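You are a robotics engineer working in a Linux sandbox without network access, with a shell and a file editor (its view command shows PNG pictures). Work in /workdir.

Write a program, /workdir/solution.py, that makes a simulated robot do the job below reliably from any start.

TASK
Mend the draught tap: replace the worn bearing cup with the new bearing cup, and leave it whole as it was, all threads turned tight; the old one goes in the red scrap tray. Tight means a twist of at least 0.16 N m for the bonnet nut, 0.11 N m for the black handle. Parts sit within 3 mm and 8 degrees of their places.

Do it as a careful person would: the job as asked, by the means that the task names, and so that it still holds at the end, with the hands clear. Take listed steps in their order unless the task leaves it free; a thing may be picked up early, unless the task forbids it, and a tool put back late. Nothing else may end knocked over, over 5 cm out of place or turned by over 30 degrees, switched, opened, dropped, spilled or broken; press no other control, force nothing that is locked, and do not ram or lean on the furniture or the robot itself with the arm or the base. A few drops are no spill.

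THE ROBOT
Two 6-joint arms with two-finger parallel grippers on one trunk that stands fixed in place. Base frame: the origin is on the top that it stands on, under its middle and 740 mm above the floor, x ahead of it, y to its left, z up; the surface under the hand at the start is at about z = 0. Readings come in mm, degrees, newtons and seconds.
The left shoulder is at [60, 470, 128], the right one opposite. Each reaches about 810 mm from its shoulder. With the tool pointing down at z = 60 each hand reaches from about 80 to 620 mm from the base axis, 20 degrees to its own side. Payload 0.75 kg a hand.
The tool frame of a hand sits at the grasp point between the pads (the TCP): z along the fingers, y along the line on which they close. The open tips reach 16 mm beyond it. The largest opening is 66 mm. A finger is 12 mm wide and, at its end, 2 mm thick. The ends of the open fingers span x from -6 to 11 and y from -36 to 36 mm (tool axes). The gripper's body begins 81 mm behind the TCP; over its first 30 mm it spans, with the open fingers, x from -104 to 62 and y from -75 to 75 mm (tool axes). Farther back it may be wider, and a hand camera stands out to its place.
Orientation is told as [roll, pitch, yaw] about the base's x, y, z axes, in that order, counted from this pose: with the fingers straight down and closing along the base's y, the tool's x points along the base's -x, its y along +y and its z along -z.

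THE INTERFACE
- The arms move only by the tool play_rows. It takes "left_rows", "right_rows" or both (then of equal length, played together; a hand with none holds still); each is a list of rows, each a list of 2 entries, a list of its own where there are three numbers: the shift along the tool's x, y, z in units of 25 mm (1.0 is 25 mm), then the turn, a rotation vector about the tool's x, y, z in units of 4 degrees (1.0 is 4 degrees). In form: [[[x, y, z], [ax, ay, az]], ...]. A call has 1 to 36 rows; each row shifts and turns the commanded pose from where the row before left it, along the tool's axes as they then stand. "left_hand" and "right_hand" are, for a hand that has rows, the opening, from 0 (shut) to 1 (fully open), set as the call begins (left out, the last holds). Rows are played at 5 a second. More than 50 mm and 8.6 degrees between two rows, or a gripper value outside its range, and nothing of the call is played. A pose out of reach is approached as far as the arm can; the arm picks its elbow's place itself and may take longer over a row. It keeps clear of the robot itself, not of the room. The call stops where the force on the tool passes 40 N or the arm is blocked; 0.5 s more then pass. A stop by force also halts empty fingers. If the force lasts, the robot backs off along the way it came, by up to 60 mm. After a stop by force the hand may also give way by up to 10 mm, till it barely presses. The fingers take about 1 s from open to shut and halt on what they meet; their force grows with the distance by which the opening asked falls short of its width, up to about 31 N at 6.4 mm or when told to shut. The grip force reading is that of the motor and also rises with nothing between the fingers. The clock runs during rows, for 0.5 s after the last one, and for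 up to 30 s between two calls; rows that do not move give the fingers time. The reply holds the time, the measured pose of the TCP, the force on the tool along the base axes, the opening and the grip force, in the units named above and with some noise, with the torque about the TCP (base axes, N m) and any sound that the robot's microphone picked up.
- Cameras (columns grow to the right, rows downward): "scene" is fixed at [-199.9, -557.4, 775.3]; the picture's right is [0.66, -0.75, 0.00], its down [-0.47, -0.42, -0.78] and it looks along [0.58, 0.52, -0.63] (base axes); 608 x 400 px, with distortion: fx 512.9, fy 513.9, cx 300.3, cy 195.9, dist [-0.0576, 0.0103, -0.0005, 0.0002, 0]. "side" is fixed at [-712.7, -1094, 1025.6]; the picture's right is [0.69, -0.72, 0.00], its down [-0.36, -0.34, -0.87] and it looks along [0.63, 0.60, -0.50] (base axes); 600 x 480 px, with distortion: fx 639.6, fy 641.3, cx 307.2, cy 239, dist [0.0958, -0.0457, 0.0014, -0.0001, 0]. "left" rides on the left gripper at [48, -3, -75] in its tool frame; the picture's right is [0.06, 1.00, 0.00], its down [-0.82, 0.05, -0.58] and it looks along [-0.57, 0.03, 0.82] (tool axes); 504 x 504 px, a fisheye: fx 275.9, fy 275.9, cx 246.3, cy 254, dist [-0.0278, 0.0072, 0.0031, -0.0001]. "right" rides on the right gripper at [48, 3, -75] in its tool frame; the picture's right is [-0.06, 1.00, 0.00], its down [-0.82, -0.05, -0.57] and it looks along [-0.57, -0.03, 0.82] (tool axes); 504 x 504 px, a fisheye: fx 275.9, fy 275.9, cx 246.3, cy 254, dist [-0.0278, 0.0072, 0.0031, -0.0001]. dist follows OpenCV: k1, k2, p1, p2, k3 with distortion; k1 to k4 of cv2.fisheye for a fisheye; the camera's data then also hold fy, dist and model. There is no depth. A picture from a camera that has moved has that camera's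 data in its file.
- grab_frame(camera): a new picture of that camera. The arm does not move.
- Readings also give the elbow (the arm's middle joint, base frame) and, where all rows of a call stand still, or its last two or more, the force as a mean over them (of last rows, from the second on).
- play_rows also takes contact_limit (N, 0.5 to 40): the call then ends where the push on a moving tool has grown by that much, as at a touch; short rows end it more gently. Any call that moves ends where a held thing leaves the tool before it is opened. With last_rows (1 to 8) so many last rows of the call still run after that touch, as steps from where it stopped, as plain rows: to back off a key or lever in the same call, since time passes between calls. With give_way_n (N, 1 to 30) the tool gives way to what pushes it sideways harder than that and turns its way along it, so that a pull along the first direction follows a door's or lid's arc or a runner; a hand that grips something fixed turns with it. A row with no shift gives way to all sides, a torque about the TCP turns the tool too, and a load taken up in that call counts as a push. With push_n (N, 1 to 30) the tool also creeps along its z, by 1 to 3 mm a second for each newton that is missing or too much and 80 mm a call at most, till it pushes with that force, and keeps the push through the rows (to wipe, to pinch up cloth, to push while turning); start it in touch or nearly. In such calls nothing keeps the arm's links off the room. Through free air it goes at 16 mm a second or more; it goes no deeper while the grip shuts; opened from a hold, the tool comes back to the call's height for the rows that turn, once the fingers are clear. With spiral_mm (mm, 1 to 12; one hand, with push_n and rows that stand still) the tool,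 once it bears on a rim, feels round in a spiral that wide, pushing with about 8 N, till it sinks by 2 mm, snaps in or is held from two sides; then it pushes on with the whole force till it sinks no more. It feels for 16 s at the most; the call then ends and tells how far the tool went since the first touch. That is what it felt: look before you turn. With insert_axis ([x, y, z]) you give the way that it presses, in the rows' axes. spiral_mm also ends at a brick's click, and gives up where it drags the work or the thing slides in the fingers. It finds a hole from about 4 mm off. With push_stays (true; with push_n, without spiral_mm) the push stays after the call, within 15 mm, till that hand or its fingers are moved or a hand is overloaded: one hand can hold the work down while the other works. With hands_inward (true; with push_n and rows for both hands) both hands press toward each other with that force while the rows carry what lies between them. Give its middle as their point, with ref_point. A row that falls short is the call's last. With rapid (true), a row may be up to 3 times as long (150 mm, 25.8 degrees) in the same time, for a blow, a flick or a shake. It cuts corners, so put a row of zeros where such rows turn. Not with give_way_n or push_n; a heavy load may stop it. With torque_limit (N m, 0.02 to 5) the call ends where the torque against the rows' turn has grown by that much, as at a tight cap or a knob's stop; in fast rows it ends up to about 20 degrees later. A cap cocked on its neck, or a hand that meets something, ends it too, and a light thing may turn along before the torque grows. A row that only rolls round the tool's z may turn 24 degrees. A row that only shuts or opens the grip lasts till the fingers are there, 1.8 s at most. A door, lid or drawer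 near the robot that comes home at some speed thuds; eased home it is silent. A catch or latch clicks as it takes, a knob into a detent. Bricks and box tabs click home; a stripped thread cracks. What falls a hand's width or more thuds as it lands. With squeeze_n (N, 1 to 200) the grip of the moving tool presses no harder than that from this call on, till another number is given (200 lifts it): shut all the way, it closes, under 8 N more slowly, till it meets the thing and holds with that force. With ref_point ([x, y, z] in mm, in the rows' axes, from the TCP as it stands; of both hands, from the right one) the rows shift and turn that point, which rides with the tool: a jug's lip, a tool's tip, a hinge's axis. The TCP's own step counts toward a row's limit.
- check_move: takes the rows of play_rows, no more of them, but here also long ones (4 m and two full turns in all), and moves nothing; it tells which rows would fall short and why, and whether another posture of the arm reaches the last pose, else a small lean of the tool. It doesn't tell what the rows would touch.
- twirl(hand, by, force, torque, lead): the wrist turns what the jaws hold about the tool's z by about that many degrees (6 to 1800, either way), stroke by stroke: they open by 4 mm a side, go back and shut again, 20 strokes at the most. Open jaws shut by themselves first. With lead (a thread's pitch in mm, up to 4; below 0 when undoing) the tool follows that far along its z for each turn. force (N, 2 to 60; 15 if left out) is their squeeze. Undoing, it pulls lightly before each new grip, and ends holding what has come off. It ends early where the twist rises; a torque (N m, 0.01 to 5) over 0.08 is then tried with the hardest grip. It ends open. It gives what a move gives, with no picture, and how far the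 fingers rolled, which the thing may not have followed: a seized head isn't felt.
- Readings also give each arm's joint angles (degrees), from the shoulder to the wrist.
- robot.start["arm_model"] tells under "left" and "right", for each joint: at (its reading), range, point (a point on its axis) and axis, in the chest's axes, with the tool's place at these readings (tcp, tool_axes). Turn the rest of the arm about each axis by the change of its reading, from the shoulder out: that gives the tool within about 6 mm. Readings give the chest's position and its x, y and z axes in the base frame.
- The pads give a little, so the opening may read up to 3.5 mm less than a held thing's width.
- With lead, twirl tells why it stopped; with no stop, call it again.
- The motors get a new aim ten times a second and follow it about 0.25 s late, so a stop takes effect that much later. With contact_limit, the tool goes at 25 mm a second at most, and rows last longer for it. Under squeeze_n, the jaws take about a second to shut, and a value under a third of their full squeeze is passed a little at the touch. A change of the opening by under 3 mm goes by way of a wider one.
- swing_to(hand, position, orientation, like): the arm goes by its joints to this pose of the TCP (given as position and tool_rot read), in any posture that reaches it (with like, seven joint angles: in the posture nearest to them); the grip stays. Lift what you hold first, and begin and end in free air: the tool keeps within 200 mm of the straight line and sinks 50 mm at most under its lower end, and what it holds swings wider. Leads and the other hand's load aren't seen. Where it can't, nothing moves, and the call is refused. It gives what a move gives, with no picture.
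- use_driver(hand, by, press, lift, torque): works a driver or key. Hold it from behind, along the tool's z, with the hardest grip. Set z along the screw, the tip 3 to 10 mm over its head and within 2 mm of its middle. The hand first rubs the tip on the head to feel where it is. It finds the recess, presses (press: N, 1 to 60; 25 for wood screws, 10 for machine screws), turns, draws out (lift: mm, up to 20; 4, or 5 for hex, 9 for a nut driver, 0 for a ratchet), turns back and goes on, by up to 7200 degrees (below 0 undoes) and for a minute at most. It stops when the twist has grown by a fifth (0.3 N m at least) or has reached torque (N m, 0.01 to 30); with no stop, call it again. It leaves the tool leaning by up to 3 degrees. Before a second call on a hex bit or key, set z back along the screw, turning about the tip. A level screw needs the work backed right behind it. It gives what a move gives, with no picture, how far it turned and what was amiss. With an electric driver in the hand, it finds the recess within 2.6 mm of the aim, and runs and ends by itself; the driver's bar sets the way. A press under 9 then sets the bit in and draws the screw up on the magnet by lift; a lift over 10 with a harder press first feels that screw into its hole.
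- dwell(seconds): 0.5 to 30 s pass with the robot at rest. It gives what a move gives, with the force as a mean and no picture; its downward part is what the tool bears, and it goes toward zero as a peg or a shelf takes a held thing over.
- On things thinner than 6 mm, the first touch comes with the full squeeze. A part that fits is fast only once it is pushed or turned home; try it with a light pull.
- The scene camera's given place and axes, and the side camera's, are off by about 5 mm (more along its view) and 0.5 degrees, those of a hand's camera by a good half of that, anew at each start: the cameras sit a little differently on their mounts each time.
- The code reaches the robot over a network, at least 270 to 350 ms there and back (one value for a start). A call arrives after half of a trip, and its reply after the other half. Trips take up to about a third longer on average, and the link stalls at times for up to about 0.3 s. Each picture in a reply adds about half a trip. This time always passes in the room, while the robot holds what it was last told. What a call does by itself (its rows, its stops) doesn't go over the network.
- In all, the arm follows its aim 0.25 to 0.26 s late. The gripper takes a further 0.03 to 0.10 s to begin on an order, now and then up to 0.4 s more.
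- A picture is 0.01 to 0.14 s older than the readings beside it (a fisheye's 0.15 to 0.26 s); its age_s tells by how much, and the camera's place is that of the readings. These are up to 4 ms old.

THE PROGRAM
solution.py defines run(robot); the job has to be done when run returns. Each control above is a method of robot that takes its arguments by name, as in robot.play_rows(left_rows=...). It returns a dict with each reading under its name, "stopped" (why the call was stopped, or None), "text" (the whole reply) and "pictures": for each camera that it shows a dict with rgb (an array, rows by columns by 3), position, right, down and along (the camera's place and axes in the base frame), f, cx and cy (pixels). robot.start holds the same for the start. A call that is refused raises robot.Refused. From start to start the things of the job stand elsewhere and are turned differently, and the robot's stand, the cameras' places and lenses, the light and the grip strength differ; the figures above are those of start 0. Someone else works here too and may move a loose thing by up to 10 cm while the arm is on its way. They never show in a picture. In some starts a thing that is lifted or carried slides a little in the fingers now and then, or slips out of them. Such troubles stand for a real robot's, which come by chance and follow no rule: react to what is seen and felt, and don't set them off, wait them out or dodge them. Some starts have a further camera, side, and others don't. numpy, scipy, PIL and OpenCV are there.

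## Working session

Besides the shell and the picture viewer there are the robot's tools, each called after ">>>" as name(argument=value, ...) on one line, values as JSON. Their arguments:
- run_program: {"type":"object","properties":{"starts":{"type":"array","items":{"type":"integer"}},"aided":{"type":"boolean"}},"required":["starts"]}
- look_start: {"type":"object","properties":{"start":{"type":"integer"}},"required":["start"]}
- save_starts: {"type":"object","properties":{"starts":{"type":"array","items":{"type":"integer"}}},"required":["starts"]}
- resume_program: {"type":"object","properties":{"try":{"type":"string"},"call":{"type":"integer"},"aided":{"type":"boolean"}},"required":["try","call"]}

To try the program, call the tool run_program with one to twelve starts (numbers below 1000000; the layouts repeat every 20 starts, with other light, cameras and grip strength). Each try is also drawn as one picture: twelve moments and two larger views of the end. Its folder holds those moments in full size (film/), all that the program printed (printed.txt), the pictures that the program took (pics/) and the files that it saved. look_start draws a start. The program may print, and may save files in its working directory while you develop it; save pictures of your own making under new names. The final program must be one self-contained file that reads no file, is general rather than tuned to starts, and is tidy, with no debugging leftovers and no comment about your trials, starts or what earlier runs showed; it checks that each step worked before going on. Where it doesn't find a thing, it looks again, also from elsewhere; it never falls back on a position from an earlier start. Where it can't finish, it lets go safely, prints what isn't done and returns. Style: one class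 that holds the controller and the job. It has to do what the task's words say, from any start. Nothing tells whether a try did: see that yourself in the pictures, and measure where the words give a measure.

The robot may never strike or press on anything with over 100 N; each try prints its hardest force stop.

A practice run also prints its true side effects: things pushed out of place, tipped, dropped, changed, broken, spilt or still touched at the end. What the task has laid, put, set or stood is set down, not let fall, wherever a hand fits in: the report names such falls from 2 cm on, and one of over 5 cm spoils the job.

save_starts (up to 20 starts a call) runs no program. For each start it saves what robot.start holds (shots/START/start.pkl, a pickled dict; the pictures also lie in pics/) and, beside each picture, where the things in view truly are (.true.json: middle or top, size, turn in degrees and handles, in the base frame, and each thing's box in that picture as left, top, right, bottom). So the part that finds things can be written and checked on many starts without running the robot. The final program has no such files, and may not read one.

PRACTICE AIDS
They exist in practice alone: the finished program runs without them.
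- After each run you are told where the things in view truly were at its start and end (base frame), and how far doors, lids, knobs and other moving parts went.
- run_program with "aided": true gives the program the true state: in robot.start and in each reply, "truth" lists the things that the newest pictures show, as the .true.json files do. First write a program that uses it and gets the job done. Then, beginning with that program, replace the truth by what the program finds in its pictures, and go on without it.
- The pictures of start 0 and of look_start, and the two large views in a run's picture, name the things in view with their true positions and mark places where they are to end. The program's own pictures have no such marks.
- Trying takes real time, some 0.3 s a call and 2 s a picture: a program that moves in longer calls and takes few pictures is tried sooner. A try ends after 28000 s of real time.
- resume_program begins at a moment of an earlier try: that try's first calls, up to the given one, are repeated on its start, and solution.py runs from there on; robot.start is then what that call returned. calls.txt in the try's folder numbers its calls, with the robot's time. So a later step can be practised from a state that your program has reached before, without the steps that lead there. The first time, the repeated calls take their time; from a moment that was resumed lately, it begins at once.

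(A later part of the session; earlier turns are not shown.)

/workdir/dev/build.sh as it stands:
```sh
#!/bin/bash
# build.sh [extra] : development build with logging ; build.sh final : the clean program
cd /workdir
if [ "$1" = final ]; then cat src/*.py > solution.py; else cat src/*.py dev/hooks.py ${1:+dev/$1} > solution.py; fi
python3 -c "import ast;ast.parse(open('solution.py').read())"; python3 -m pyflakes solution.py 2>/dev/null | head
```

>>> run_program(starts=[200,201,202,203,204,205,206,207,208,209,210,211])

```text
start 200: the program ran to its end; ended at 1050 s after 509 calls; force stops 0; side effects: none; picture: runs/035_start200/film.png
truly, at the start (base frame, mm): new bearing cup middle [401.0, -24.0, 9.0], turned 54.0 degrees; brass collar middle [345.0, 70.0, 130.0], turned -90.0 degrees; bonnet nut middle [345.0, 70.0, 109.0], turned -90.0 degrees; black handle middle [345.0, 70.0, 174.0], turned -90.0 degrees; tap scrap top [208.0, -101.0, 4.0], turned 129.0 degrees; red scrap tray middle [208.0, -101.0, 14.0], turned 129.0 degrees; peg board middle [345.0, 320.0, 16.0], turned -90.0 degrees; leaflet middle [595.0, -271.0, 133.0], turned -100.0 degrees
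truly, at the end (base frame, mm): new bearing cup middle [345.0, 70.0, 103.0], turned 57.0 degrees; brass collar middle [345.0, 70.0, 131.0], turned -90.0 degrees; bonnet nut middle [345.0, 70.0, 109.0], turned -33.0 degrees; black handle middle [345.0, 70.0, 174.0], turned -89.0 degrees; worn bearing cup middle [208.0, -103.0, 13.0], turned -75.0 degrees; tap scrap top [208.0, -100.0, 4.0], turned 129.0 degrees; peg board middle [345.0, 320.0, 16.0], turned -90.0 degrees; leaflet middle [595.0, -271.0, 133.0], turned -100.0 degrees

start 201: the program ran to its end; ended at 1172 s after 536 calls; force stops 0; side effects: none; picture: runs/035_start201/film.png
truly, at the start (base frame, mm): new bearing cup middle [357.0, -128.0, 9.0], turned 139.0 degrees; brass collar middle [245.0, 20.0, 130.0], turned -90.0 degrees; bonnet nut middle [245.0, 20.0, 109.0], turned -90.0 degrees; black handle middle [245.0, 20.0, 174.0], turned -90.0 degrees; tap scrap top [255.0, -270.0, 4.0], turned -90.0 degrees; red scrap tray middle [255.0, -270.0, 14.0], turned -90.0 degrees; peg board middle [245.0, 270.0, 16.0], turned -90.0 degrees; leaflet middle [549.0, -196.0, 133.0], turned -89.0 degrees
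truly, at the end (base frame, mm): brass collar middle [245.0, 20.0, 130.0], turned -91.0 degrees; bonnet nut middle [245.0, 20.0, 109.0], turned -33.0 degrees; black handle middle [245.0, 20.0, 174.0], turned -77.0 degrees; worn bearing cup middle [256.0, -270.0, 13.0], turned 151.0 degrees; tap scrap top [255.0, -270.0, 4.0], turned -90.0 degrees; peg board middle [245.0, 270.0, 16.0], turned -90.0 degrees; red scrap tray middle [255.0, -270.0, 14.0], turned -90.0 degrees; leaflet middle [549.0, -196.0, 133.0], turned -89.0 degrees

start 202: the program ran to its end; ended at 1090 s after 520 calls; force stops 0; side effects: none; picture: runs/035_start202/film.png
truly, at the start (base frame, mm): new bearing cup middle [393.0, -75.0, 9.0], turned 140.0 degrees; brass collar middle [345.0, 70.0, 130.0], turned -90.0 degrees; bonnet nut middle [345.0, 70.0, 109.0], turned -90.0 degrees; black handle middle [345.0, 70.0, 174.0], turned -90.0 degrees; tap scrap top [247.0, -130.0, 4.0], turned 34.0 degrees; red scrap tray middle [247.0, -130.0, 14.0], turned 34.0 degrees; peg board middle [345.0, 320.0, 16.0], turned -90.0 degrees; leaflet middle [605.0, -188.0, 133.0], turned -108.0 degrees
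truly, at the end (base frame, mm): new bearing cup middle [345.0, 70.0, 103.0], turned 141.0 degrees; brass collar middle [345.0, 70.0, 130.0], turned -90.0 degrees; bonnet nut middle [345.0, 70.0, 109.0], turned -43.0 degrees; black handle middle [345.0, 70.0, 174.0], turned -87.0 degrees; worn bearing cup middle [248.0, -133.0, 13.0], turned -78.0 degrees; tap scrap top [247.0, -130.0, 4.0], turned 34.0 degrees; peg board middle [345.0, 320.0, 16.0], turned -90.0 degrees; red scrap tray middle [247.0, -130.0, 14.0], turned 34.0 degrees

start 203: the program ran to its end; ended at 997 s after 487 calls; force stops 0; side effects: none; picture: runs/035_start203/film.png
truly, at the start (base frame, mm): new bearing cup middle [310.0, -230.0, 9.0], turned -139.0 degrees; brass collar middle [345.0, -30.0, 130.0], turned -90.0 degrees; bonnet nut middle [345.0, -30.0, 109.0], turned -90.0 degrees; black handle middle [345.0, -30.0, 174.0], turned -90.0 degrees; tap scrap top [355.0, -320.0, 4.0], turned -90.0 degrees; red scrap tray middle [355.0, -320.0, 14.0], turned -90.0 degrees; leaflet middle [519.0, -348.0, 133.0], turned -91.0 degrees; peg board middle [345.0, 220.0, 16.0], turned -90.0 degrees
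truly, at the end (base frame, mm): new bearing cup middle [345.0, -30.0, 103.0], turned -149.0 degrees; brass collar middle [346.0, -30.0, 131.0], turned -90.0 degrees; bonnet nut middle [345.0, -30.0, 109.0], turned -25.0 degrees; black handle middle [345.0, -30.0, 174.0], turned 127.0 degrees; worn bearing cup middle [357.0, -318.0, 13.0], turned -42.0 degrees; tap scrap top [355.0, -320.0, 4.0], turned -90.0 degrees; red scrap tray middle [355.0, -320.0, 14.0], turned -90.0 degrees; leaflet middle [519.0, -348.0, 133.0], turned -91.0 degrees; peg board middle [345.0, 220.0, 16.0], turned -90.0 degrees

start 204: the program ran to its end; ended at 1123 s after 524 calls; force stops 0; side effects: none; picture: runs/035_start204/film.png
truly, at the start (base frame, mm): new bearing cup middle [333.0, -218.0, 9.0], turned -79.0 degrees; brass collar middle [345.0, 70.0, 130.0], turned -90.0 degrees; bonnet nut middle [345.0, 70.0, 109.0], turned -90.0 degrees; black handle middle [345.0, 70.0, 174.0], turned -90.0 degrees; tap scrap top [375.0, -56.0, 4.0], turned -84.0 degrees; red scrap tray middle [375.0, -56.0, 14.0], turned -84.0 degrees; peg board middle [345.0, 320.0, 16.0], turned -90.0 degrees; leaflet middle [603.0, -217.0, 133.0], turned -99.0 degrees
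truly, at the end (base frame, mm): new bearing cup middle [345.0, 70.0, 103.0], turned -69.0 degrees; brass collar middle [345.0, 70.0, 130.0], turned -89.0 degrees; bonnet nut middle [345.0, 70.0, 109.0], turned -42.0 degrees; black handle middle [345.0, 70.0, 174.0], turned -157.0 degrees; worn bearing cup middle [373.0, -59.0, 13.0], turned -43.0 degrees; tap scrap top [375.0, -56.0, 4.0], turned -85.0 degrees; peg board middle [345.0, 320.0, 16.0], turned -90.0 degrees; leaflet middle [603.0, -217.0, 133.0], turned -99.0 degrees

start 205: the program ran to its end; ended at 992 s after 478 calls; force stops 0; side effects: none; picture: runs/035_start205/film.png
truly, at the start (base frame, mm): new bearing cup middle [141.0, -136.0, 9.0], turned 158.0 degrees; brass collar middle [245.0, -30.0, 130.0], turned -90.0 degrees; bonnet nut middle [245.0, -30.0, 109.0], turned -90.0 degrees; black handle middle [245.0, -30.0, 174.0], turned -90.0 degrees; tap scrap top [275.0, -191.0, 4.0], turned 84.0 degrees; red scrap tray middle [275.0, -191.0, 14.0], turned 84.0 degrees; peg board middle [245.0, 220.0, 16.0], turned -90.0 degrees; leaflet middle [560.0, -202.0, 133.0], turned -88.0 degrees
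truly, at the end (base frame, mm): new bearing cup middle [245.0, -30.0, 103.0], turned -72.0 degrees; brass collar middle [245.0, -30.0, 131.0], turned -92.0 degrees; bonnet nut middle [245.0, -30.0, 109.0], turned 55.0 degrees; black handle middle [245.0, -30.0, 174.0], turned -28.0 degrees; worn bearing cup middle [280.0, -189.0, 13.0], turned -133.0 degrees; tap scrap top [275.0, -191.0, 4.0], turned 84.0 degrees; peg board middle [245.0, 220.0, 16.0], turned -90.0 degrees; red scrap tray middle [275.0, -191.0, 14.0], turned 84.0 degrees; leaflet middle [560.0, -202.0, 133.0], turned -88.0 degrees

start 206: the program ran to its end; ended at 1098 s after 521 calls; force stops 0; side effects: none; picture: runs/035_start206/film.png
truly, at the start (base frame, mm): new bearing cup middle [381.0, -69.0, 9.0], turned 105.0 degrees; brass collar middle [345.0, 70.0, 130.0], turned -90.0 degrees; bonnet nut middle [345.0, 70.0, 109.0], turned -90.0 degrees; black handle middle [345.0, 70.0, 174.0], turned -90.0 degrees; tap scrap top [355.0, -220.0, 4.0], turned -90.0 degrees; red scrap tray middle [355.0, -220.0, 14.0], turned -90.0 degrees; peg board middle [345.0, 320.0, 16.0], turned -90.0 degrees; leaflet middle [597.0, -78.0, 133.0], turned -77.0 degrees
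truly, at the end (base frame, mm): brass collar middle [345.0, 70.0, 130.0], turned -91.0 degrees; bonnet nut middle [345.0, 70.0, 109.0], turned -41.0 degrees; black handle middle [345.0, 70.0, 174.0], turned -95.0 degrees; worn bearing cup middle [359.0, -220.0, 13.0], turned -117.0 degrees; tap scrap top [355.0, -220.0, 4.0], turned -90.0 degrees; peg board middle [345.0, 320.0, 16.0], turned -90.0 degrees; red scrap tray middle [355.0, -220.0, 14.0], turned -90.0 degrees

start 207: the program ran to its end; ended at 1114 s after 516 calls; force stops 0; side effects: none; picture: runs/035_start207/film.png
truly, at the start (base frame, mm): new bearing cup middle [235.0, -132.0, 9.0], turned -117.0 degrees; brass collar middle [345.0, 70.0, 130.0], turned -90.0 degrees; bonnet nut middle [345.0, 70.0, 109.0], turned -90.0 degrees; black handle middle [345.0, 70.0, 174.0], turned -90.0 degrees; tap scrap top [335.0, -89.0, 4.0], turned 80.0 degrees; red scrap tray middle [335.0, -89.0, 14.0], turned 80.0 degrees; peg board middle [345.0, 320.0, 16.0], turned -90.0 degrees; leaflet middle [607.0, -235.0, 133.0], turned -80.0 degrees
truly, at the end (base frame, mm): new bearing cup middle [345.0, 70.0, 103.0], turned -139.0 degrees; brass collar middle [345.0, 70.0, 130.0], turned -89.0 degrees; bonnet nut middle [345.0, 70.0, 109.0], turned -41.0 degrees; black handle middle [345.0, 70.0, 174.0], turned -92.0 degrees; worn bearing cup middle [338.0, -95.0, 13.0], turned -118.0 degrees; tap scrap top [335.0, -90.0, 4.0], turned 80.0 degrees; peg board middle [345.0, 320.0, 16.0], turned -90.0 degrees; leaflet middle [607.0, -235.0, 133.0], turned -80.0 degrees

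start 208: the program ran to its end; ended at 1057 s after 504 calls; force stops 0; side effects: none; picture: runs/035_start208/film.png
truly, at the start (base frame, mm): new bearing cup middle [414.0, -34.0, 9.0], turned 34.0 degrees; brass collar middle [345.0, 70.0, 130.0], turned -90.0 degrees; bonnet nut middle [345.0, 70.0, 109.0], turned -90.0 degrees; black handle middle [345.0, 70.0, 174.0], turned -90.0 degrees; tap scrap top [355.0, -220.0, 4.0], turned -90.0 degrees; peg board middle [345.0, 320.0, 16.0], turned -90.0 degrees; red scrap tray middle [355.0, -220.0, 14.0], turned -90.0 degrees; leaflet middle [559.0, -89.0, 133.0], turned -91.0 degrees
truly, at the end (base frame, mm): brass collar middle [344.0, 70.0, 131.0], turned -91.0 degrees; bonnet nut middle [345.0, 70.0, 109.0], turned -101.0 degrees; black handle middle [345.0, 70.0, 174.0], turned -95.0 degrees; worn bearing cup middle [358.0, -219.0, 13.0], turned -102.0 degrees; tap scrap top [355.0, -220.0, 4.0], turned -90.0 degrees; peg board middle [345.0, 320.0, 16.0], turned -90.0 degrees; red scrap tray middle [355.0, -220.0, 14.0], turned -90.0 degrees

start 209: the program ran to its end; ended at 445 s after 200 calls; force stops 7, the hardest at 53 N; side effects: tap lever is still touched; picture: runs/035_start209/film.png
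truly, at the start (base frame, mm): new bearing cup middle [196.0, -228.0, 9.0], turned -1.0 degrees; brass collar middle [245.0, -30.0, 130.0], turned -90.0 degrees; bonnet nut middle [245.0, -30.0, 109.0], turned -90.0 degrees; black handle middle [245.0, -30.0, 174.0], turned -90.0 degrees; tap scrap top [255.0, -320.0, 4.0], turned -90.0 degrees; leaflet middle [507.0, -341.0, 133.0], turned -101.0 degrees; red scrap tray middle [255.0, -320.0, 14.0], turned -90.0 degrees; peg board middle [245.0, 220.0, 16.0], turned -90.0 degrees
truly, at the end (base frame, mm): new bearing cup middle [196.0, -228.0, 9.0], turned -1.0 degrees; friction washer middle [312.0, -139.0, 4.0], turned 139.0 degrees; brass collar middle [250.0, -176.0, 6.0], turned -45.0 degrees; bonnet nut middle [100.0, -177.0, 16.0], turned -46.0 degrees; black handle middle [171.0, -158.0, 38.0], turned -63.0 degrees; worn bearing cup middle [235.0, -140.0, 9.0], turned -60.0 degrees; tap scrap top [256.0, -319.0, 4.0], turned -90.0 degrees; peg board middle [245.0, 220.0, 16.0], turned -90.0 degrees; red scrap tray middle [256.0, -319.0, 14.0], turned -90.0 degrees; leaflet middle [507.0, -341.0, 133.0], turned -101.0 degrees
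Trying again: something is in the way of the worn bearing cup.
Trying again: the right arm was stopped: stopped in row 14 (right hand): the force on the tool passed its limit at 45 N (the readings are from after the stop); the commanded pose is now the measured one.
Trying again: the right arm was stopped: stopped in row 4 (right hand): the force on the tool passed its limit at 53 N (the readings are from after the stop); the commanded pose is now the measured one.
Trying again: the right arm was stopped: stopped in row 4 (right hand): the force on the tool passed its limit at 53 N (the readings are from after the stop); the commanded pose is now the measured one.
Trying again: the right arm was stopped: stopped in row 4 (right hand): the force on the tool passed its limit at 53 N (the readings are from after the stop); the commanded pose is now the measured one.
Trying again: the right arm was stopped: stopped in row 4 (right hand): the force on the tool passed its limit at 46 N (the readings are from after the stop); the commanded pose is now the measured one.
Trying again: the worn bearing cup left the fingers.
Giving up: the worn bearing cup left the fingers.
Not done: scrap the worn bearing cup, refit the new bearing cup, refit the friction washer, refit the bonnet nut, refit the brass collar, refit the black handle, straighten the black handle
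The hands may not be clear: the right arm was stopped: stopped in row 5 (right hand): the force on the tool passed its limit at 40 N (the readings are from after the stop); the commanded pose is now the measured one.

start 210: the program ran to its end; ended at 1165 s after 558 calls; force stops 0; side effects: none; picture: runs/035_start210/film.png
truly, at the start (base frame, mm): new bearing cup middle [245.0, -148.0, 9.0], turned 34.0 degrees; brass collar middle [345.0, 70.0, 130.0], turned -90.0 degrees; bonnet nut middle [345.0, 70.0, 109.0], turned -90.0 degrees; black handle middle [345.0, 70.0, 174.0], turned -90.0 degrees; tap scrap top [355.0, -220.0, 4.0], turned -90.0 degrees; red scrap tray middle [355.0, -220.0, 14.0], turned -90.0 degrees; peg board middle [345.0, 320.0, 16.0], turned -90.0 degrees; leaflet middle [623.0, -92.0, 133.0], turned -92.0 degrees
truly, at the end (base frame, mm): new bearing cup middle [345.0, 70.0, 103.0], turned 49.0 degrees; brass collar middle [345.0, 70.0, 130.0], turned -92.0 degrees; bonnet nut middle [345.0, 70.0, 109.0], turned -46.0 degrees; black handle middle [345.0, 70.0, 174.0], turned -98.0 degrees; worn bearing cup middle [357.0, -217.0, 13.0], turned -119.0 degrees; tap scrap top [355.0, -220.0, 4.0], turned -90.0 degrees; peg board middle [345.0, 320.0, 16.0], turned -90.0 degrees; red scrap tray middle [355.0, -220.0, 14.0], turned -90.0 degrees
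Trying again: the friction washer left the fingers.

start 211: the program ran to its end; ended at 1140 s after 521 calls; force stops 0; side effects: none; picture: runs/035_start211/film.png
truly, at the start (base frame, mm): new bearing cup middle [377.0, -157.0, 9.0], turned -31.0 degrees; brass collar middle [345.0, 20.0, 130.0], turned -90.0 degrees; bonnet nut middle [345.0, 20.0, 109.0], turned -90.0 degrees; black handle middle [345.0, 20.0, 174.0], turned -90.0 degrees; tap scrap top [221.0, -40.0, 4.0], turned -38.0 degrees; red scrap tray middle [221.0, -40.0, 14.0], turned -38.0 degrees; peg board middle [345.0, 270.0, 16.0], turned -90.0 degrees; leaflet middle [574.0, -218.0, 133.0], turned -95.0 degrees
truly, at the end (base frame, mm): new bearing cup middle [345.0, 20.0, 103.0], turned 167.0 degrees; brass collar middle [345.0, 20.0, 131.0], turned -89.0 degrees; bonnet nut middle [345.0, 20.0, 109.0], turned -53.0 degrees; black handle middle [345.0, 20.0, 174.0], turned -119.0 degrees; worn bearing cup middle [220.0, -46.0, 13.0], turned -103.0 degrees; tap scrap top [221.0, -40.0, 4.0], turned -38.0 degrees; peg board middle [345.0, 270.0, 16.0], turned -90.0 degrees; leaflet middle [574.0, -218.0, 133.0], turned -95.0 degrees
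```

View /workdir/runs/035_start209/film.png

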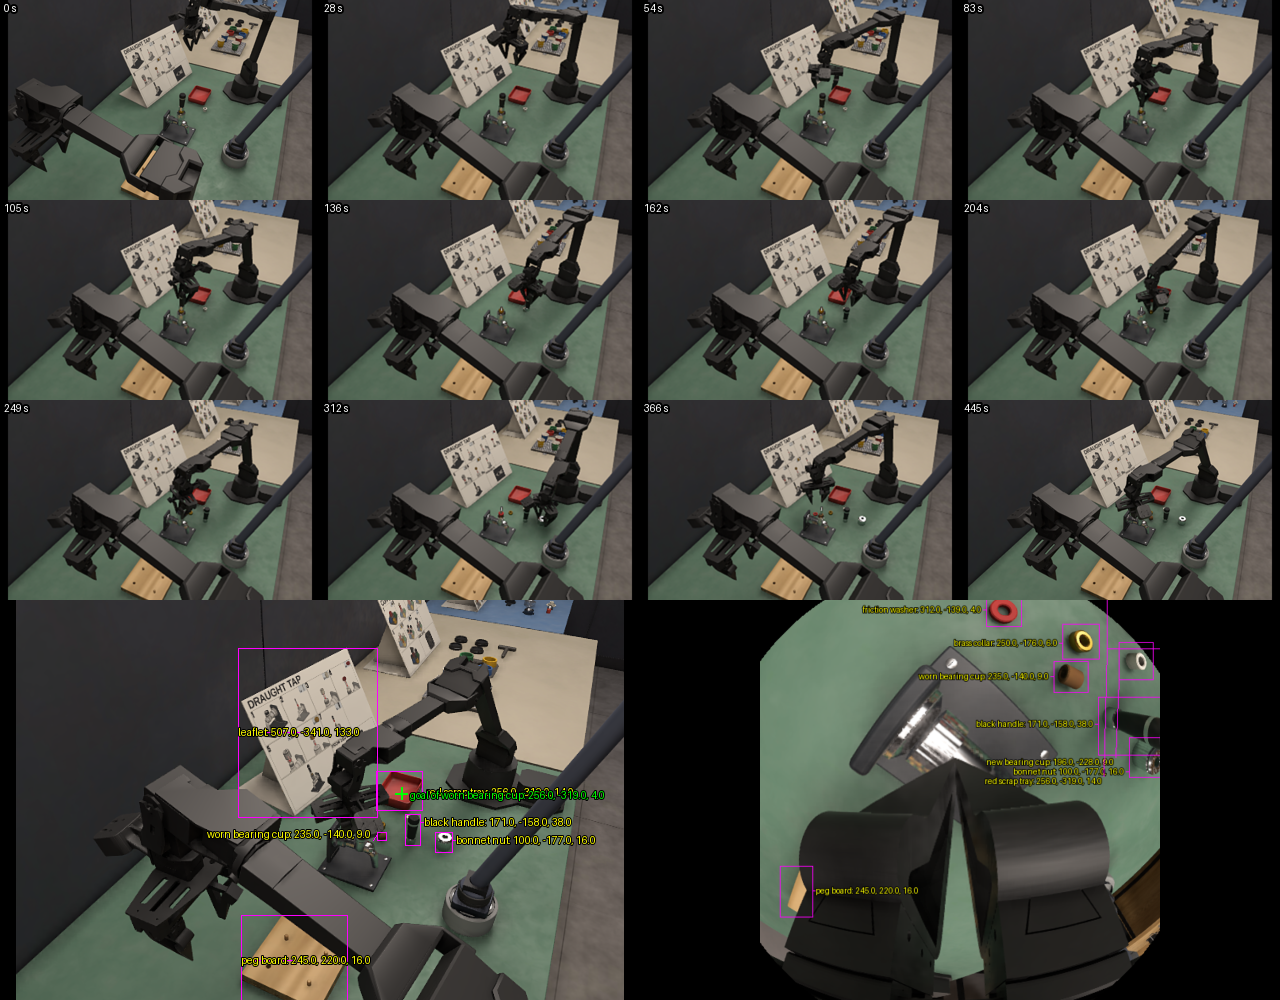

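```bash
cd /workdir/runs/035_start209; ls . film pics | head -120; sed -n 150,202p calls.txt | cut -c1-260
```

```text
.:
calls.txt
film
film.png
pics
printed.txt
solution.py

film:
00_0s.png
01_28s.png
02_54s.png
03_83s.png
04_105s.png
05_136s.png
06_162s.png
07_204s.png
08_249s.png
09_312s.png
10_366s.png
11_445s.png

pics:
000_left.json
000_left.png
000_right.json
000_right.png
000_scene.json
000_scene.png
000_side.json
000_side.png
003_left.json
003_left.png
006_left.json
006_left.png
009_left.json
009_left.png
013_right.json
013_right.png
016_right.json
016_right.png
018_right.json
018_right.png
021_right.json
021_right.png
023_right.json
023_right.png
026_right.json
026_right.png
028_right.json
028_right.png
031_right.json
031_right.png
033_right.json
033_right.png
037_right.json
037_right.png
076_right.json
076_right.png
094_right.json
094_right.png
096_right.json
096_right.png
110_right.json
110_right.png
124_right.json
124_right.png
127_right.json
127_right.png
162_right.json
162_right.png
174_right.json
174_right.png
176_right.json
176_right.png
189_right.json
189_right.png
202_right.json
202_right.png
204_right.json
204_right.png
216_right.json
216_right.png
150 334.8 s play_rows
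151 335.8 s play_rows
152 337.3 s play_rows
153 339.9 s play_rows
154 347.8 s play_rows
155 348.1 s grab_frame
156 353.3 s play_rows
157 355.1 s play_rows
158 356.4 s play_rows
159 357.4 s play_rows
160 358.5 s play_rows
161 359.5 s play_rows
162 360.6 s play_rows
163 361.6 s play_rows
164 362.6 s play_rows
165 364.1 s play_rows
166 366.3 s play_rows
167 366.6 s grab_frame
168 374.1 s play_rows
169 374.4 s grab_frame
170 379.9 s play_rows
171 383.9 s play_rows
172 385.2 s play_rows
173 386.4 s play_rows
174 387.4 s play_rows
175 388.5 s play_rows
176 389.5 s play_rows
177 391.2 s play_rows
178 394.2 s play_rows
179 399.8 s play_rows
180 400.1 s grab_frame
181 406.6 s play_rows
182 410.8 s play_rows
183 412.5 s play_rows
184 413.7 s play_rows
185 414.8 s play_rows
186 415.9 s play_rows
187 417.5 s play_rows
188 421.6 s play_rows
189 422.7 s play_rows
190 424.7 s play_rows
191 425.7 s play_rows
192 427.8 s play_rows
193 428.8 s play_rows
194 430.9 s play_rows
195 432.0 s play_rows
196 434.0 s play_rows
197 435.0 s play_rows
198 437.1 s play_rows
199 443.1 s play_rows
200 444.9 s play_rows
```

```bash
cd /workdir/runs/035_start209; ls pics | tail -20; cat ../../dev/mos.py; python3 ../../dev/mos.py /workdir/dev/a.png 3 1 0 $(ls pics/*_right.png | tail -6); cat ../../dev/hooks.py
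```

```text
110_right.json
110_right.png
124_right.json
124_right.png
127_right.json
127_right.png
162_right.json
162_right.png
174_right.json
174_right.png
176_right.json
176_right.png
189_right.json
189_right.png
202_right.json
202_right.png
204_right.json
204_right.png
216_right.json
216_right.png
import sys,cv2,numpy as np
# mos.py out cols scale rot files...
out,cols,sc,rot=sys.argv[1],int(sys.argv[2]),float(sys.argv[3]),int(sys.argv[4])
ims=[]
for f in sys.argv[5:]:
    crop=None
    if '@' in f: f,c=f.split('@'); crop=list(map(int,c.split(',')))
    im=cv2.imread(f)
    if crop: im=im[crop[1]:crop[3],crop[0]:crop[2]]
    if rot: im=im[::-1,::-1]
    im=cv2.resize(im,None,fx=sc,fy=sc,interpolation=cv2.INTER_CUBIC if sc>1 else cv2.INTER_AREA)
    im=np.ascontiguousarray(im)
    cv2.putText(im,f.split('/')[-1][:-4],(3,14),0,0.5,(0,255,255),1)
    ims.append(im)
H=max(i.shape[0] for i in ims);W=max(i.shape[1] for i in ims)
rows=(len(ims)+cols-1)//cols
M=np.zeros((rows*H,cols*W,3),np.uint8)
for k,i in enumerate(ims): M[k//cols*H:k//cols*H+i.shape[0],k%cols*W:k%cols*W+i.shape[1]]=i
cv2.imwrite(out,M)


import pickle, time, os, traceback
np.set_printoptions(linewidth=200, suppress=True, precision=1)
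_fit_held, _confirm_part, _fit_upright = fit_held, confirm_part, fit_upright
DEV = None
_log = open('log.txt', 'w', buffering=1)
_print = print
_trace = open('trace.txt', 'w', buffering=1)
def print(*a, **k):
    _print(*a, **k, file=_log)
    if a and str(a[0]).startswith(('Trying', 'Giving', 'Not done', 'Traceback')): _print(*a)


def truth_foot(name):
    t = DEV.T.get(name)
    if t is None or DEV.origin is None: return None
    return np.r_[np.array(t['centre'][:2]) - DEV.origin, t['foot_top_z'][0]]


def fit_held(view, part, expected):
    hold, sup = _fit_held(view, part, expected)
    t = truth_foot(part.name) if part.name in view.truth else None
    print(f'    held {part.name} sup {sup:.2f} exp', expected[:3, 3], 'fit', hold[:3, 3], 'tilt %.1f' % np.degrees(difference(hold, expected)[1]), '' if t is None else f'true {apply(np.linalg.inv(view.tool), t)} tilt {DEV.T[part.name]["tilt"]}')
    return hold, sup


def confirm_part(view, part, guesses):
    foot = _confirm_part(view, part, guesses)
    print(f'    find {part.name} near', guesses[0], '->', foot, 'true', truth_foot(part.name) if part.name in view.truth else '')
    return foot


def fit_upright(view, part, foot, reach, rise=0.3):
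    f, sup = _fit_upright(view, part, foot, reach, rise)
    if part is LEVER or foot[2] > 50:
        t = DEV.T.get('ball lever' if part is LEVER else part.name, {})
        print(f'    fit {part.name}', f, 'sup %.2f' % sup, t.get('centre'), t.get('tilt'), t.get('yaw'))
    return f, sup


_how_it_lies = how_it_lies
def how_it_lies(views, part, near):
    r = _how_it_lies(views, part, near)
    t = DEV.T.get(part.name)
    print('    lies', part.name, 'near', near, '->', r, 'true', t and DEV.origin is not None and (np.r_[np.array(t['centre'][:2]) - DEV.origin, t['centre'][2]], t['tilt'], t['yaw']))
    return r


class Dev(TapMender):
    ncall = 0; t = 0; origin = None; depth = 0

    def __init__(self, robot):
        global DEV
        DEV = self; self.T = {}; self.stackname = []
        TapMender.__init__(self, robot)
        for t in robot.start.get('truth', []):
            if t['name'] in ('black handle', 'bonnet nut'): self.origin = np.array(t['centre'][:2])

    def call(self, control, **a):
        r = TapMender.call(self, control, **a)
        self.ncall += 1; self.last = r
        if 'truth' in r: self.T.update({t['name']: t for t in r['truth']})
        if control != 'grab_frame':
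            self.t = r['t']
            for arm in self.arms:
                if arm.name + '_rows' in a:
                    R = base_pose(arm, arm.errors)[:3, :3]; d = difference(arm.aim, arm.read)
                    _trace.write(f'{self.ncall} {"/".join(self.stackname[-2:])} {arm.name[0]} n={len(a[arm.name + "_rows"])} tool {self.tool(arm)[:3, 3]} aim-read {R @ d[3:]} rot {np.degrees(R @ d[:3])} op {arm.opening} F {r[arm.name + "_force"]} q {np.degrees(arm.joints)}\n')
            extra = [l for l in r['text'].split('\n') if not l.startswith(('left', 'right', 'chest', 't:', 'stops so far'))]
            if r['stopped'] or 'push_n' in a or any(l.strip() for l in extra):
                print(f'  ! [{self.ncall} t={r["t"]}]', {k: v for k, v in a.items() if 'rows' not in k}, ' '.join(extra)[:300])
                if r['stopped']:
                    for arm in self.arms:
                        if arm.name + '_rows' in a: print('    at', self.tool(arm)[:3, 3], 'open', arm.opening, 'ff', r[arm.name + '_finger_force'], 'F', r[arm.name + '_force'], 'T', r[arm.name + '_torque'], arm.part and self.T.get(arm.part.name))
        return r

    def picture(self, arm):
        view = TapMender.picture(self, arm)
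        view.raw = self.last['pictures'][arm.name]; view.truth = {t['name']: t for t in self.last.get('truth', [])}
        view.name = f'v{self.ncall:03d}_{arm.name[0]}_' + ([n for n in self.stackname if n not in ('lower_to', 'settle_at')] or [''])[-1]
        cv2.imwrite(view.name + '.png', view.raw['rgb'][:, :, ::-1])
        self.dump(arm, view)
        return view

    def dump(self, arm, view):
        pickle.dump(dict(pic={k: v for k, v in view.raw.items() if k != 'rgb'}, pose=view.pose, tool=getattr(view, 'tool', None), joints=view.joints, hand=arm.name,
                         opening=arm.opening, errors=arm.errors, bench=arm.bench, truth=list(view.truth.values()), origin=self.origin,
                         part=arm.part and arm.part.name, hold=arm.hold, places={p.name: f for p, f in self.places.items()}), open(view.name + '.pkl', 'wb'))

    def look(self, arm):
        view = TapMender.look(self, arm)
        self.dump(arm, view)
        if self.stackname[-1:] == ['study']: print(view.fit and (view.fit.support, round(float(np.linalg.norm(view.fit.change[3:])), 1)), end=' ')
        return view

    def chart(self, view):
        TapMender.chart(self, view)
        im = np.dstack([np.clip(self.from_paper, 0, 255), np.clip(self.from_things * 2, 0, 255), 255 * (self.table_votes == 0)]).astype(np.uint8)
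        cv2.imwrite('chart.png', cv2.resize(im[::-1, ::-1], None, fx=3, fy=3, interpolation=0))

    def roll(self, arm, degrees, pitch=0.0, pace=23.9, rest=0):
        TapMender.roll(self, arm, degrees, pitch, pace, rest)
        if rest: print(f'{degrees:.0f}:{100 * arm.twist:.0f}'.replace('-12:', ''), end=' '); self.turned -= degrees
        elif pitch: print('    stroke', self.tool(arm)[:3, 3], 'Tz', arm.twist, 'open', arm.opening)

    def sightings(self, shapes, views):
        r = TapMender.sightings(self, shapes, views)
        t = self.T.get(shapes[0].name)
        print('    sightings', shapes[0].name, len(views), *r, 'true', t and self.origin is not None and (np.r_[np.array(t['centre'][:2]) - self.origin, t['centre'][2]], t['tilt']))
        return r

    def lower_to(self, arm, pose, *a, **k):
        n = self.ncall
        o = TapMender.lower_to(self, arm, pose, *a, **k)
        print(f'    lower n={self.ncall - n}', pose[:3, 3], 'miss', difference(pose, self.tool(arm)) * [57, 57, 57, 1, 1, 1], 'droop', arm.droop[3:], 'drag', arm.drag[3:], 'lean %.1f' % lean_of(pose))
        return o

    def feel_down(self, arm, most):
        n = self.ncall; z = self.foot(arm)
        ok = TapMender.feel_down(self, arm, most)
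        print(f'    feel n={self.ncall - n}', z, '->', self.foot(arm), 'F', self.last[arm.name + '_force'])
        return ok

    def feel_round(self, arm, pose, height):
        n = self.ncall; z = self.foot(arm)
        try: return TapMender.feel_round(self, arm, pose, height)
        finally: print(f'    round n={self.ncall - n}', z, '->', self.foot(arm) if arm.part else None, 'F', self.last.get(arm.name + '_force'))

    def tighten(self, arm, run):
        self.turned = 0
        try: TapMender.tighten(self, arm, run)
        finally: print('\n    TURNED', round(self.turned), 'at', self.tool(arm)[:3, 3], [(k, self.T[k]['foot_top_z'][0], self.T[k]['yaw'], self.T[k]['tilt']) for k in (arm.part and arm.part.name, 'ball lever') if k in self.T])

    def grip(self, arm, part, foot, view=None):
        p0 = self.tool(arm)[:3, 3]
        try: TapMender.grip(self, arm, part, foot, view)
        finally:
            if self.stackname[-1] != 'regrip': print(f'    grip {part.name} open', arm.opening, 'force', self.last[arm.name + '_finger_force'], 'hold', arm.hold[:3, 3] if arm.part else None, 'crept', self.tool(arm)[:3, 3] - p0)


def traced(name, loud):
    f = getattr(Dev, name)
    def g(self, *a, **k):
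        if loud: print(f'{"  " * (loud - 1)}{name} [{self.ncall} t={self.t:.0f}]', *[getattr(x, 'name', x) for x in a if not callable(x)])
        self.stackname.append(name)
        try: return f(self, *a, **k)
        finally: self.stackname.pop()
    g.__name__ = name
    setattr(Dev, name, g)


for _n, _l in dict(orient=1, study=1, strip=1, scrap=1, refit=1, straighten=1, take_off=2, put_aside=2, pick_up=2, close_in=2, thread_on=2, tighten=2, start_thread=0, find_lever=0,
                   set_down=2, regrip=0, lower_to=0, settle_at=0, travel=0, rise=0, feel_down=0, feel_round=0, check_hold=0, reach_round=0, seek_tray=0, recover=1, give_up=1, look_over=2, examine=2, turn_over=2, stand_up=2).items():
    if hasattr(TapMender, _n): traced(_n, _l)


def run(robot):
    s = Dev(robot)
    try:
        try: s.mend()
        except (Mishap, Unfinished, robot.Refused) as e:
            print(traceback.format_exc()); s.give_up(e)
    except Exception: print(traceback.format_exc())
    print('end', s.ncall, s.t, 'cpu %.0f' % time.process_time())
```

View /workdir/dev/a.png

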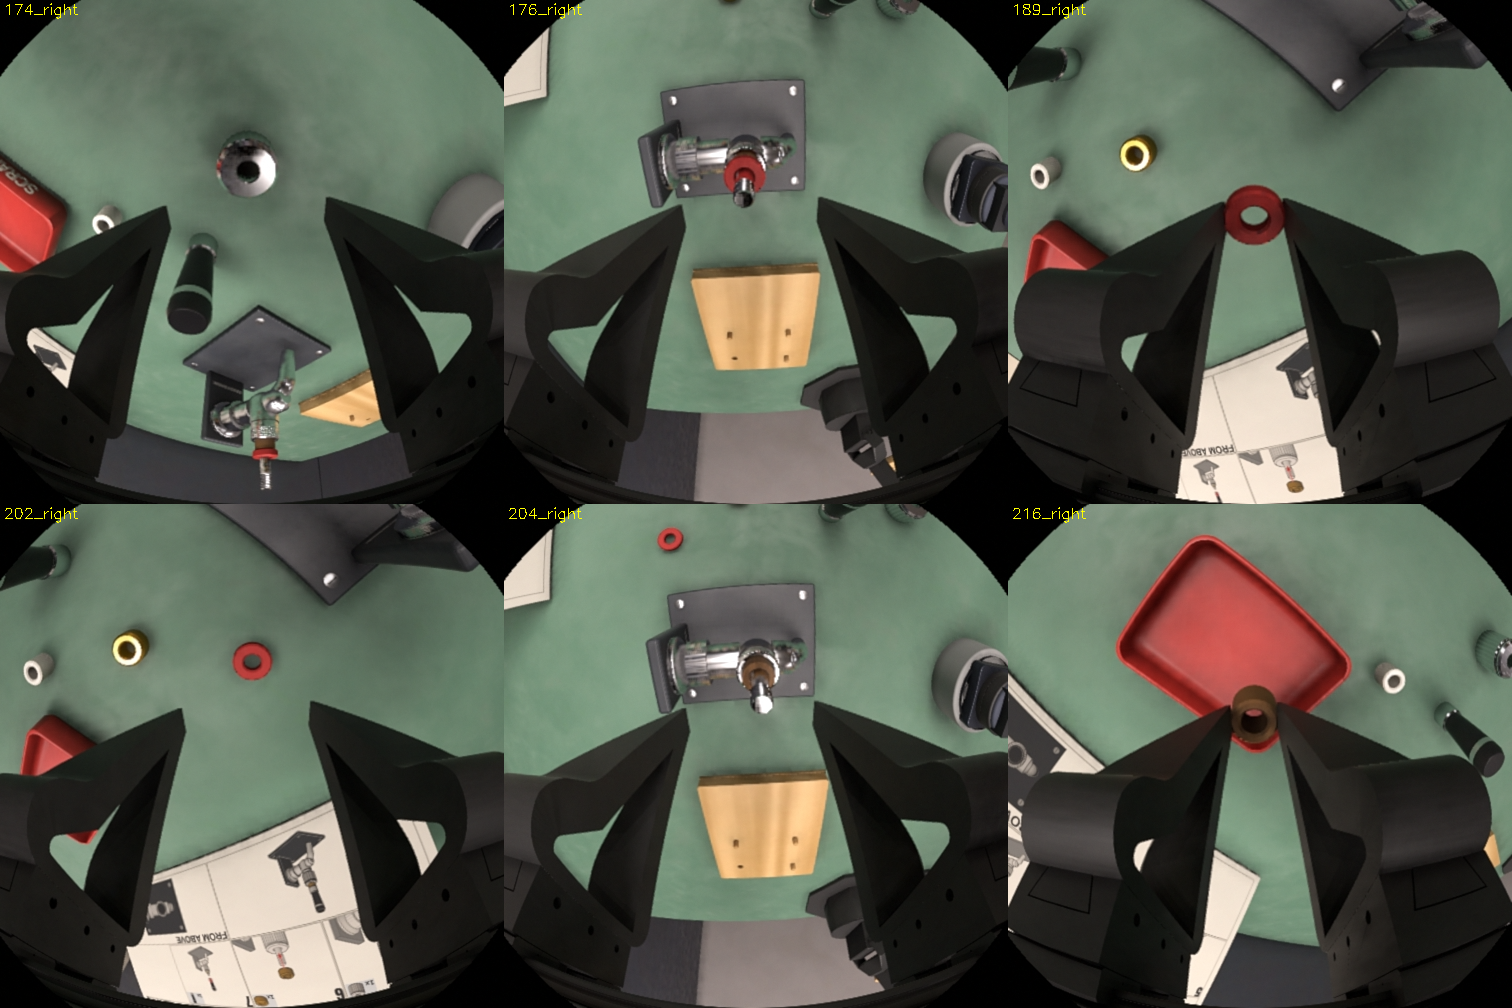

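```bash
cd /workdir; cp -r src dev/src_035; dev/build.sh
```

```text
(no output)
```

>>> run_program(starts=[209], aided=true)

```text
start 209: the program ran to its end; ended at 548 s after 238 calls; force stops 0; side effects: none; picture: runs/036_start209/film.png
truly, at the start (base frame, mm): new bearing cup middle [196.0, -228.0, 9.0], turned -1.0 degrees; brass collar middle [245.0, -30.0, 130.0], turned -90.0 degrees; bonnet nut middle [245.0, -30.0, 109.0], turned -90.0 degrees; black handle middle [245.0, -30.0, 174.0], turned -90.0 degrees; tap scrap top [255.0, -320.0, 4.0], turned -90.0 degrees; leaflet middle [507.0, -341.0, 133.0], turned -101.0 degrees; red scrap tray middle [255.0, -320.0, 14.0], turned -90.0 degrees; peg board middle [245.0, 220.0, 16.0], turned -90.0 degrees
truly, at the end (base frame, mm): ball lever middle [245.0, -30.0, 111.0], turned -86.0 degrees; new bearing cup middle [196.0, -228.0, 9.0], turned -1.0 degrees; brass collar middle [596.0, 67.0, 11.0], turned 38.0 degrees; bonnet nut middle [245.0, -30.0, 109.0], turned -90.0 degrees; black handle middle [171.0, -159.0, 38.0], turned -62.0 degrees; tap scrap top [255.0, -320.0, 4.0], turned -90.0 degrees; red scrap tray middle [255.0, -320.0, 14.0], turned -90.0 degrees; leaflet middle [507.0, -341.0, 133.0], turned -101.0 degrees; peg board middle [245.0, 220.0, 16.0], turned -90.0 degrees
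Trying again: the brass collar left the fingers.
Trying again: the right hand does not come to its place.
Trying again: the right hand does not come to its place.
Trying again: the left hand does not come to its place.
Trying again: the left hand does not come to its place.
Trying again: the left hand does not come to its place.
Trying again: the left hand does not come to its place.
Traceback (most recent call last):
  File "solution.py", line 1809, in run
    try: s.mend()
         ~~~~~~^^
  File "solution.py", line 1626, in mend
    self.attempt(*self.steps[0])
    ~~~~~~~~~~~~^^^^^^^^^^^^^^^^
  File "solution.py", line 1617, in attempt
    raise Unfinished(trouble)
<run_path>.Unfinished: the left hand does not come to its place

Giving up: the left hand does not come to its place.
Not done: strip the brass collar, strip the bonnet nut, strip the friction washer, scrap the worn bearing cup, refit the new bearing cup, refit the friction washer, refit the bonnet nut, refit the brass collar, refit the black handle, straighten the black handle
```

```bash
cd /workdir/runs/036_start209; cut -c1-230 log.txt | head -120; ls *.png | tr '\n' ' '
```

```text
orient [0 t=0] left
orient [7 t=11] right
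study [14 t=32] right
(47, 0.6) (50, 1.2) (52, 1.4) (45, 0.2) (41, 0.9) (42, 0.1)     sightings new bearing cup 12 [ -48.7 -198.7    0. ] [-26.  81.   0.] [-110.   80.    0.] true (array([ -49., -198.,    9.]), 0)
strip [26 t=61] black handle
  take_off [26 t=61] black handle
    grip black handle open 21.1 force 32.8 hold [ 0.2  0.  50.4] crept [0.7 0.5 0.4]
    stroke [ -0.3   0.3 190.1] Tz -0.08 open 20.9
    stroke [  0.1  -0.2 191.1] Tz -0.1 open 21.1
    stroke [  0.4  -0.6 192.4] Tz -0.1 open 21.0
    stroke [  0.1  -0.4 195.1] Tz -0.11 open 21.3
    stroke [  0.    0.1 195.6] Tz -0.03 open 21.2
  put_aside [55 t=135] right
    held black handle sup 0.41 exp [ 0.2  0.  20.4] fit [-1.5  0.1 14.5] tilt 3.9 true [-1.4 -0.3 52.5] tilt 0
    held black handle sup 0.51 exp [ 0.2  0.  30.4] fit [ 1.3 -0.  35.9] tilt -6.0 true [-1.4 -0.3 52.5] tilt 0
    held black handle sup 0.58 exp [ 0.2  0.  40.4] fit [ 1.7  0.2 41.2] tilt -3.2 true [-1.4 -0.3 52.5] tilt 0
    held black handle sup 0.84 exp [ 0.2  0.  50.4] fit [-0.9 -0.4 53.3] tilt 0.3 true [-1.4 -0.3 52.5] tilt 0
    held black handle sup 0.85 exp [ 0.2  0.  60.4] fit [-0.8 -0.4 53.4] tilt 0.3 true [-1.4 -0.3 52.5] tilt 0
    held black handle sup 0.34 exp [ 0.2  0.  70.4] fit [-0.3  0.1 71.2] tilt 0.1 true [-1.4 -0.3 52.5] tilt 0
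    held black handle sup 0.42 exp [ 0.2  0.  80.4] fit [-3.9 -0.1 82.2] tilt -1.3 true [-1.4 -0.3 52.5] tilt 0
    held black handle sup 0.53 exp [ 0.2  0.  90.4] fit [-9.1  0.  94.2] tilt -6.6 true [-1.4 -0.3 52.5] tilt 0
  set_down [58 t=145] right [ -75. -130.    0.] 60
    lower n=4 [ -75.6 -130.7   60.3] miss [-0.7  0.2 -0.  -0.3 -0.3 -1.8] droop [-1.8  1.9  3.6] drag [-2.3 -3.5 -4.5] lean 0.3
    feel n=7 [ -74.5 -129.     8.9] -> [ -73.8 -128.1   -0.8] F [2.1, 1.2, 5.5]
    find black handle near [ -73.8 -128.1   -0. ] -> [ -74.6 -129.9    0.2] true [ -74. -129.    0.]
strip [72 t=167] brass collar
  take_off [72 t=167] brass collar
    lower n=5 [  0.    2.  142.5] miss [-0.4  0.3 -0.1  0.  -0.2 -1.9] droop [-1.   0.2  5. ] drag [-2.3 -3.5 -4.5] lean 0.0
    grip brass collar open 19.4 force 32.2 hold [ 1.8 -0.  19.5] crept [-1.2 -0.5 -0.8]
  put_aside [81 t=189] right
  ! [82 t=192.7] {} heard: thud stopped in row 11 (right hand): the held thing left the tool; the commanded pose is now the measured one
    at [   2.2 -146.6  105.4] open 0.2 ff 25.5 F [-1.2, -0.9, -2.3] T [0.05, 0.02, 0.07] {'name': 'brass collar', 'centre': [447.0, -25.0, 11.0], 'size': [20.0, 20.0, 12.0], 'yaw': -150.0, 'tilt': 90, 'foot_top_z': [0.0, 22.0]}
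Trying again: the brass collar left the fingers.
recover [82 t=193] brass collar
strip [84 t=195] brass collar
  pick_up [84 t=195] brass collar
  look_over [84 t=195] right brass collar [   3.3 -147.8   85.8]
    sightings brass collar 1 [313.6  69.6   0. ] [292.  54.   0.] [ 67. 138.   0.] true (array([311.,  69.,  11.]), 90)
  stand_up [86 t=200] brass collar [313.6  69.6   0. ]
  examine [86 t=200] right brass collar [313.6  69.6   0. ]
    sightings brass collar 3 [312.4  70.4   0. ] true (array([311.,  69.,  11.]), 90)
    lies brass collar near [312.4  70.4   0. ] -> (array([312.4,  70.4,  10.2]), array([-0.5,  0.9,  0. ])) true (array([311.,  69.,  11.]), 90, -150.0)
  turn_over [92 t=216] right brass collar [312.4  70.4  10.2] [-0.5  0.9  0. ]
Trying again: the right hand does not come to its place.
recover [104 t=241] brass collar
strip [106 t=246] brass collar
  pick_up [106 t=246] brass collar
  look_over [106 t=246] right brass collar [312.4  70.4   0. ]
    sightings brass collar 1 [328.9  79.5   0. ] true (array([328.,  79.,  10.]), 90)
  stand_up [108 t=251] brass collar [328.9  79.5   0. ]
  examine [108 t=251] right brass collar [328.9  79.5   0. ]
    sightings brass collar 3 [329.1  79.7   0. ] true (array([328.,  79.,  10.]), 90)
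    lies brass collar near [329.1  79.7   0. ] -> (array([329.1,  79.7,  10.2]), array([-0.5,  0.9,  0. ])) true (array([328.,  79.,  10.]), 90, -150.0)
  turn_over [114 t=264] right brass collar [329.1  79.7  10.2] [-0.5  0.9  0. ]
Trying again: the right hand does not come to its place.
recover [128 t=296] brass collar
strip [130 t=302] brass collar
  pick_up [130 t=302] brass collar
  look_over [130 t=302] right brass collar [329.1  79.7   0. ]
    sightings brass collar 1 [353.5  99.9   0. ] true (array([351.,  97.,  11.]), 90)
  stand_up [132 t=307] brass collar [353.5  99.9   0. ]
study [133 t=315] left
(47, 6.1) (39, 2.4) (53, 2.2) (47, 0.3) (41, 1.4) (43, 0.3)   examine [145 t=341] left brass collar [353.5  99.9   0. ]
    sightings brass collar 3 [357.  90.   0.] true (array([351.,  97.,  11.]), 90)
    lies brass collar near [357.  90.   0.] -> (array([354.4,  91.8,  10.2]), array([-0.6,  0.8,  0. ])) true (array([351.,  97.,  11.]), 90, 38.0)
  turn_over [151 t=355] left brass collar [354.4  91.8  10.2] [-0.6  0.8  0. ]
Trying again: the left hand does not come to its place.
recover [165 t=388] brass collar
strip [167 t=393] brass collar
  pick_up [167 t=393] brass collar
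  look_over [167 t=393] left brass collar [354.4  91.8   0. ]
    sightings brass collar 1 [354.  92.   0.] true (array([351.,  97.,  11.]), 90)
  stand_up [169 t=396] brass collar [354.  92.   0.]
  examine [169 t=396] left brass collar [354.  92.   0.]
    sightings brass collar 3 [355.  92.   0.] true (array([351.,  97.,  11.]), 90)
    lies brass collar near [355.  92.   0.] -> (array([353.6,  92.2,  10.2]), array([-0.6,  0.8,  0. ])) true (array([351.,  97.,  11.]), 90, 38.0)
  turn_over [175 t=409] left brass collar [353.6  92.2  10.2] [-0.6  0.8  0. ]
Trying again: the left hand does not come to its place.
recover [189 t=442] brass collar
strip [191 t=447] brass collar
  pick_up [191 t=447] brass collar
  look_over [191 t=447] left brass collar [353.6  92.2   0. ]
    sightings brass collar 1 [354.  92.   0.] true (array([351.,  97.,  11.]), 90)
  stand_up [193 t=450] brass collar [354.  92.   0.]
  examine [193 t=450] left brass collar [354.  92.   0.]
    sightings brass collar 3 [355.  92.   0.] true (array([351.,  97.,  11.]), 90)
    lies brass collar near [355.  92.   0.] -> (array([353.6,  92.2,  10.2]), array([-0.6,  0.8,  0. ])) true (array([351.,  97.,  11.]), 90, 38.0)
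  turn_over [199 t=463] left brass collar [353.6  92.2  10.2] [-0.6  0.8  0. ]
Trying again: the left hand does not come to its place.
recover [213 t=495] brass collar
strip [215 t=500] brass collar
  pick_up [215 t=500] brass collar
  look_over [215 t=500] left brass collar [353.6  92.2   0. ]
    sightings brass collar 1 [354.  92.   0.] true (array([351.,  97.,  11.]), 90)
  stand_up [217 t=502] brass collar [354.  92.   0.]
  examine [217 t=502] left brass collar [354.  92.   0.]
    sightings brass collar 3 [355.  92.   0.] true (array([351.,  97.,  11.]), 90)
    lies brass collar near [355.  92.   0.] -> (array([353.6,  92.2,  10.2]), array([-0.6,  0.8,  0. ])) true (array([351.,  97.,  11.]), 90, 38.0)
  turn_over [223 t=515] left brass collar [353.6  92.2  10.2] [-0.6  0.8  0. ]
Trying again: the left hand does not come to its place.
Traceback (most recent call last):
  File "solution.py", line 1809, in run
    try: s.mend()
         ~~~~~~^^
  File "solution.py", line 1626, in mend
    self.attempt(*self.steps[0])
    ~~~~~~~~~~~~^^^^^^^^^^^^^^^^
  File "solution.py", line 1617, in attempt
    raise Unfinished(trouble)
<run_path>.Unfinished: the left hand does not come to its place

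give_up [235 t=538] the left hand does not come to its place
Giving up: the left hand does not come to its place.
Not done: strip the brass collar, strip the bonnet nut, strip the friction washer, scrap the worn bearing cup, refit the new bearing cup, refit the friction washer, refit the bonnet nut, refit the brass collar, refit the black han
end 238 548.3 cpu 69
chart.png film.png v003_l_orient.png v005_l_orient.png v007_l_orient.png v010_r_orient.png v012_r_orient.png v014_r_orient.png v016_r_study.png v018_r_study.png v020_r_study.png v022_r_study.png v024_r_study.png v026_r_study.png v029_r_reach_round.png v058_r_check_hold.png v072_r_set_down.png v074_r_reach_round.png v086_r_look_over.png v088_r_examine.png v090_r_examine.png v092_r_examine.png v108_r_look_over.png v110_r_examine.png v112_r_examine.png v114_r_examine.png v132_r_look_over.png v135_l_study.png v137_l_study.png v139_l_study.png v141_l_study.png v143_l_study.png v145_l_study.png v147_l_examine.png v149_l_examine.png v151_l_examine.png v169_l_look_over.png v171_l_examine.png v173_l_examine.png v175_l_examine.png v193_l_look_over.png v195_l_examine.png v197_l_examine.png v199_l_examine.png v217_l_look_over.png v219_l_examine.png v221_l_examine.png v223_l_examine.png 
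```

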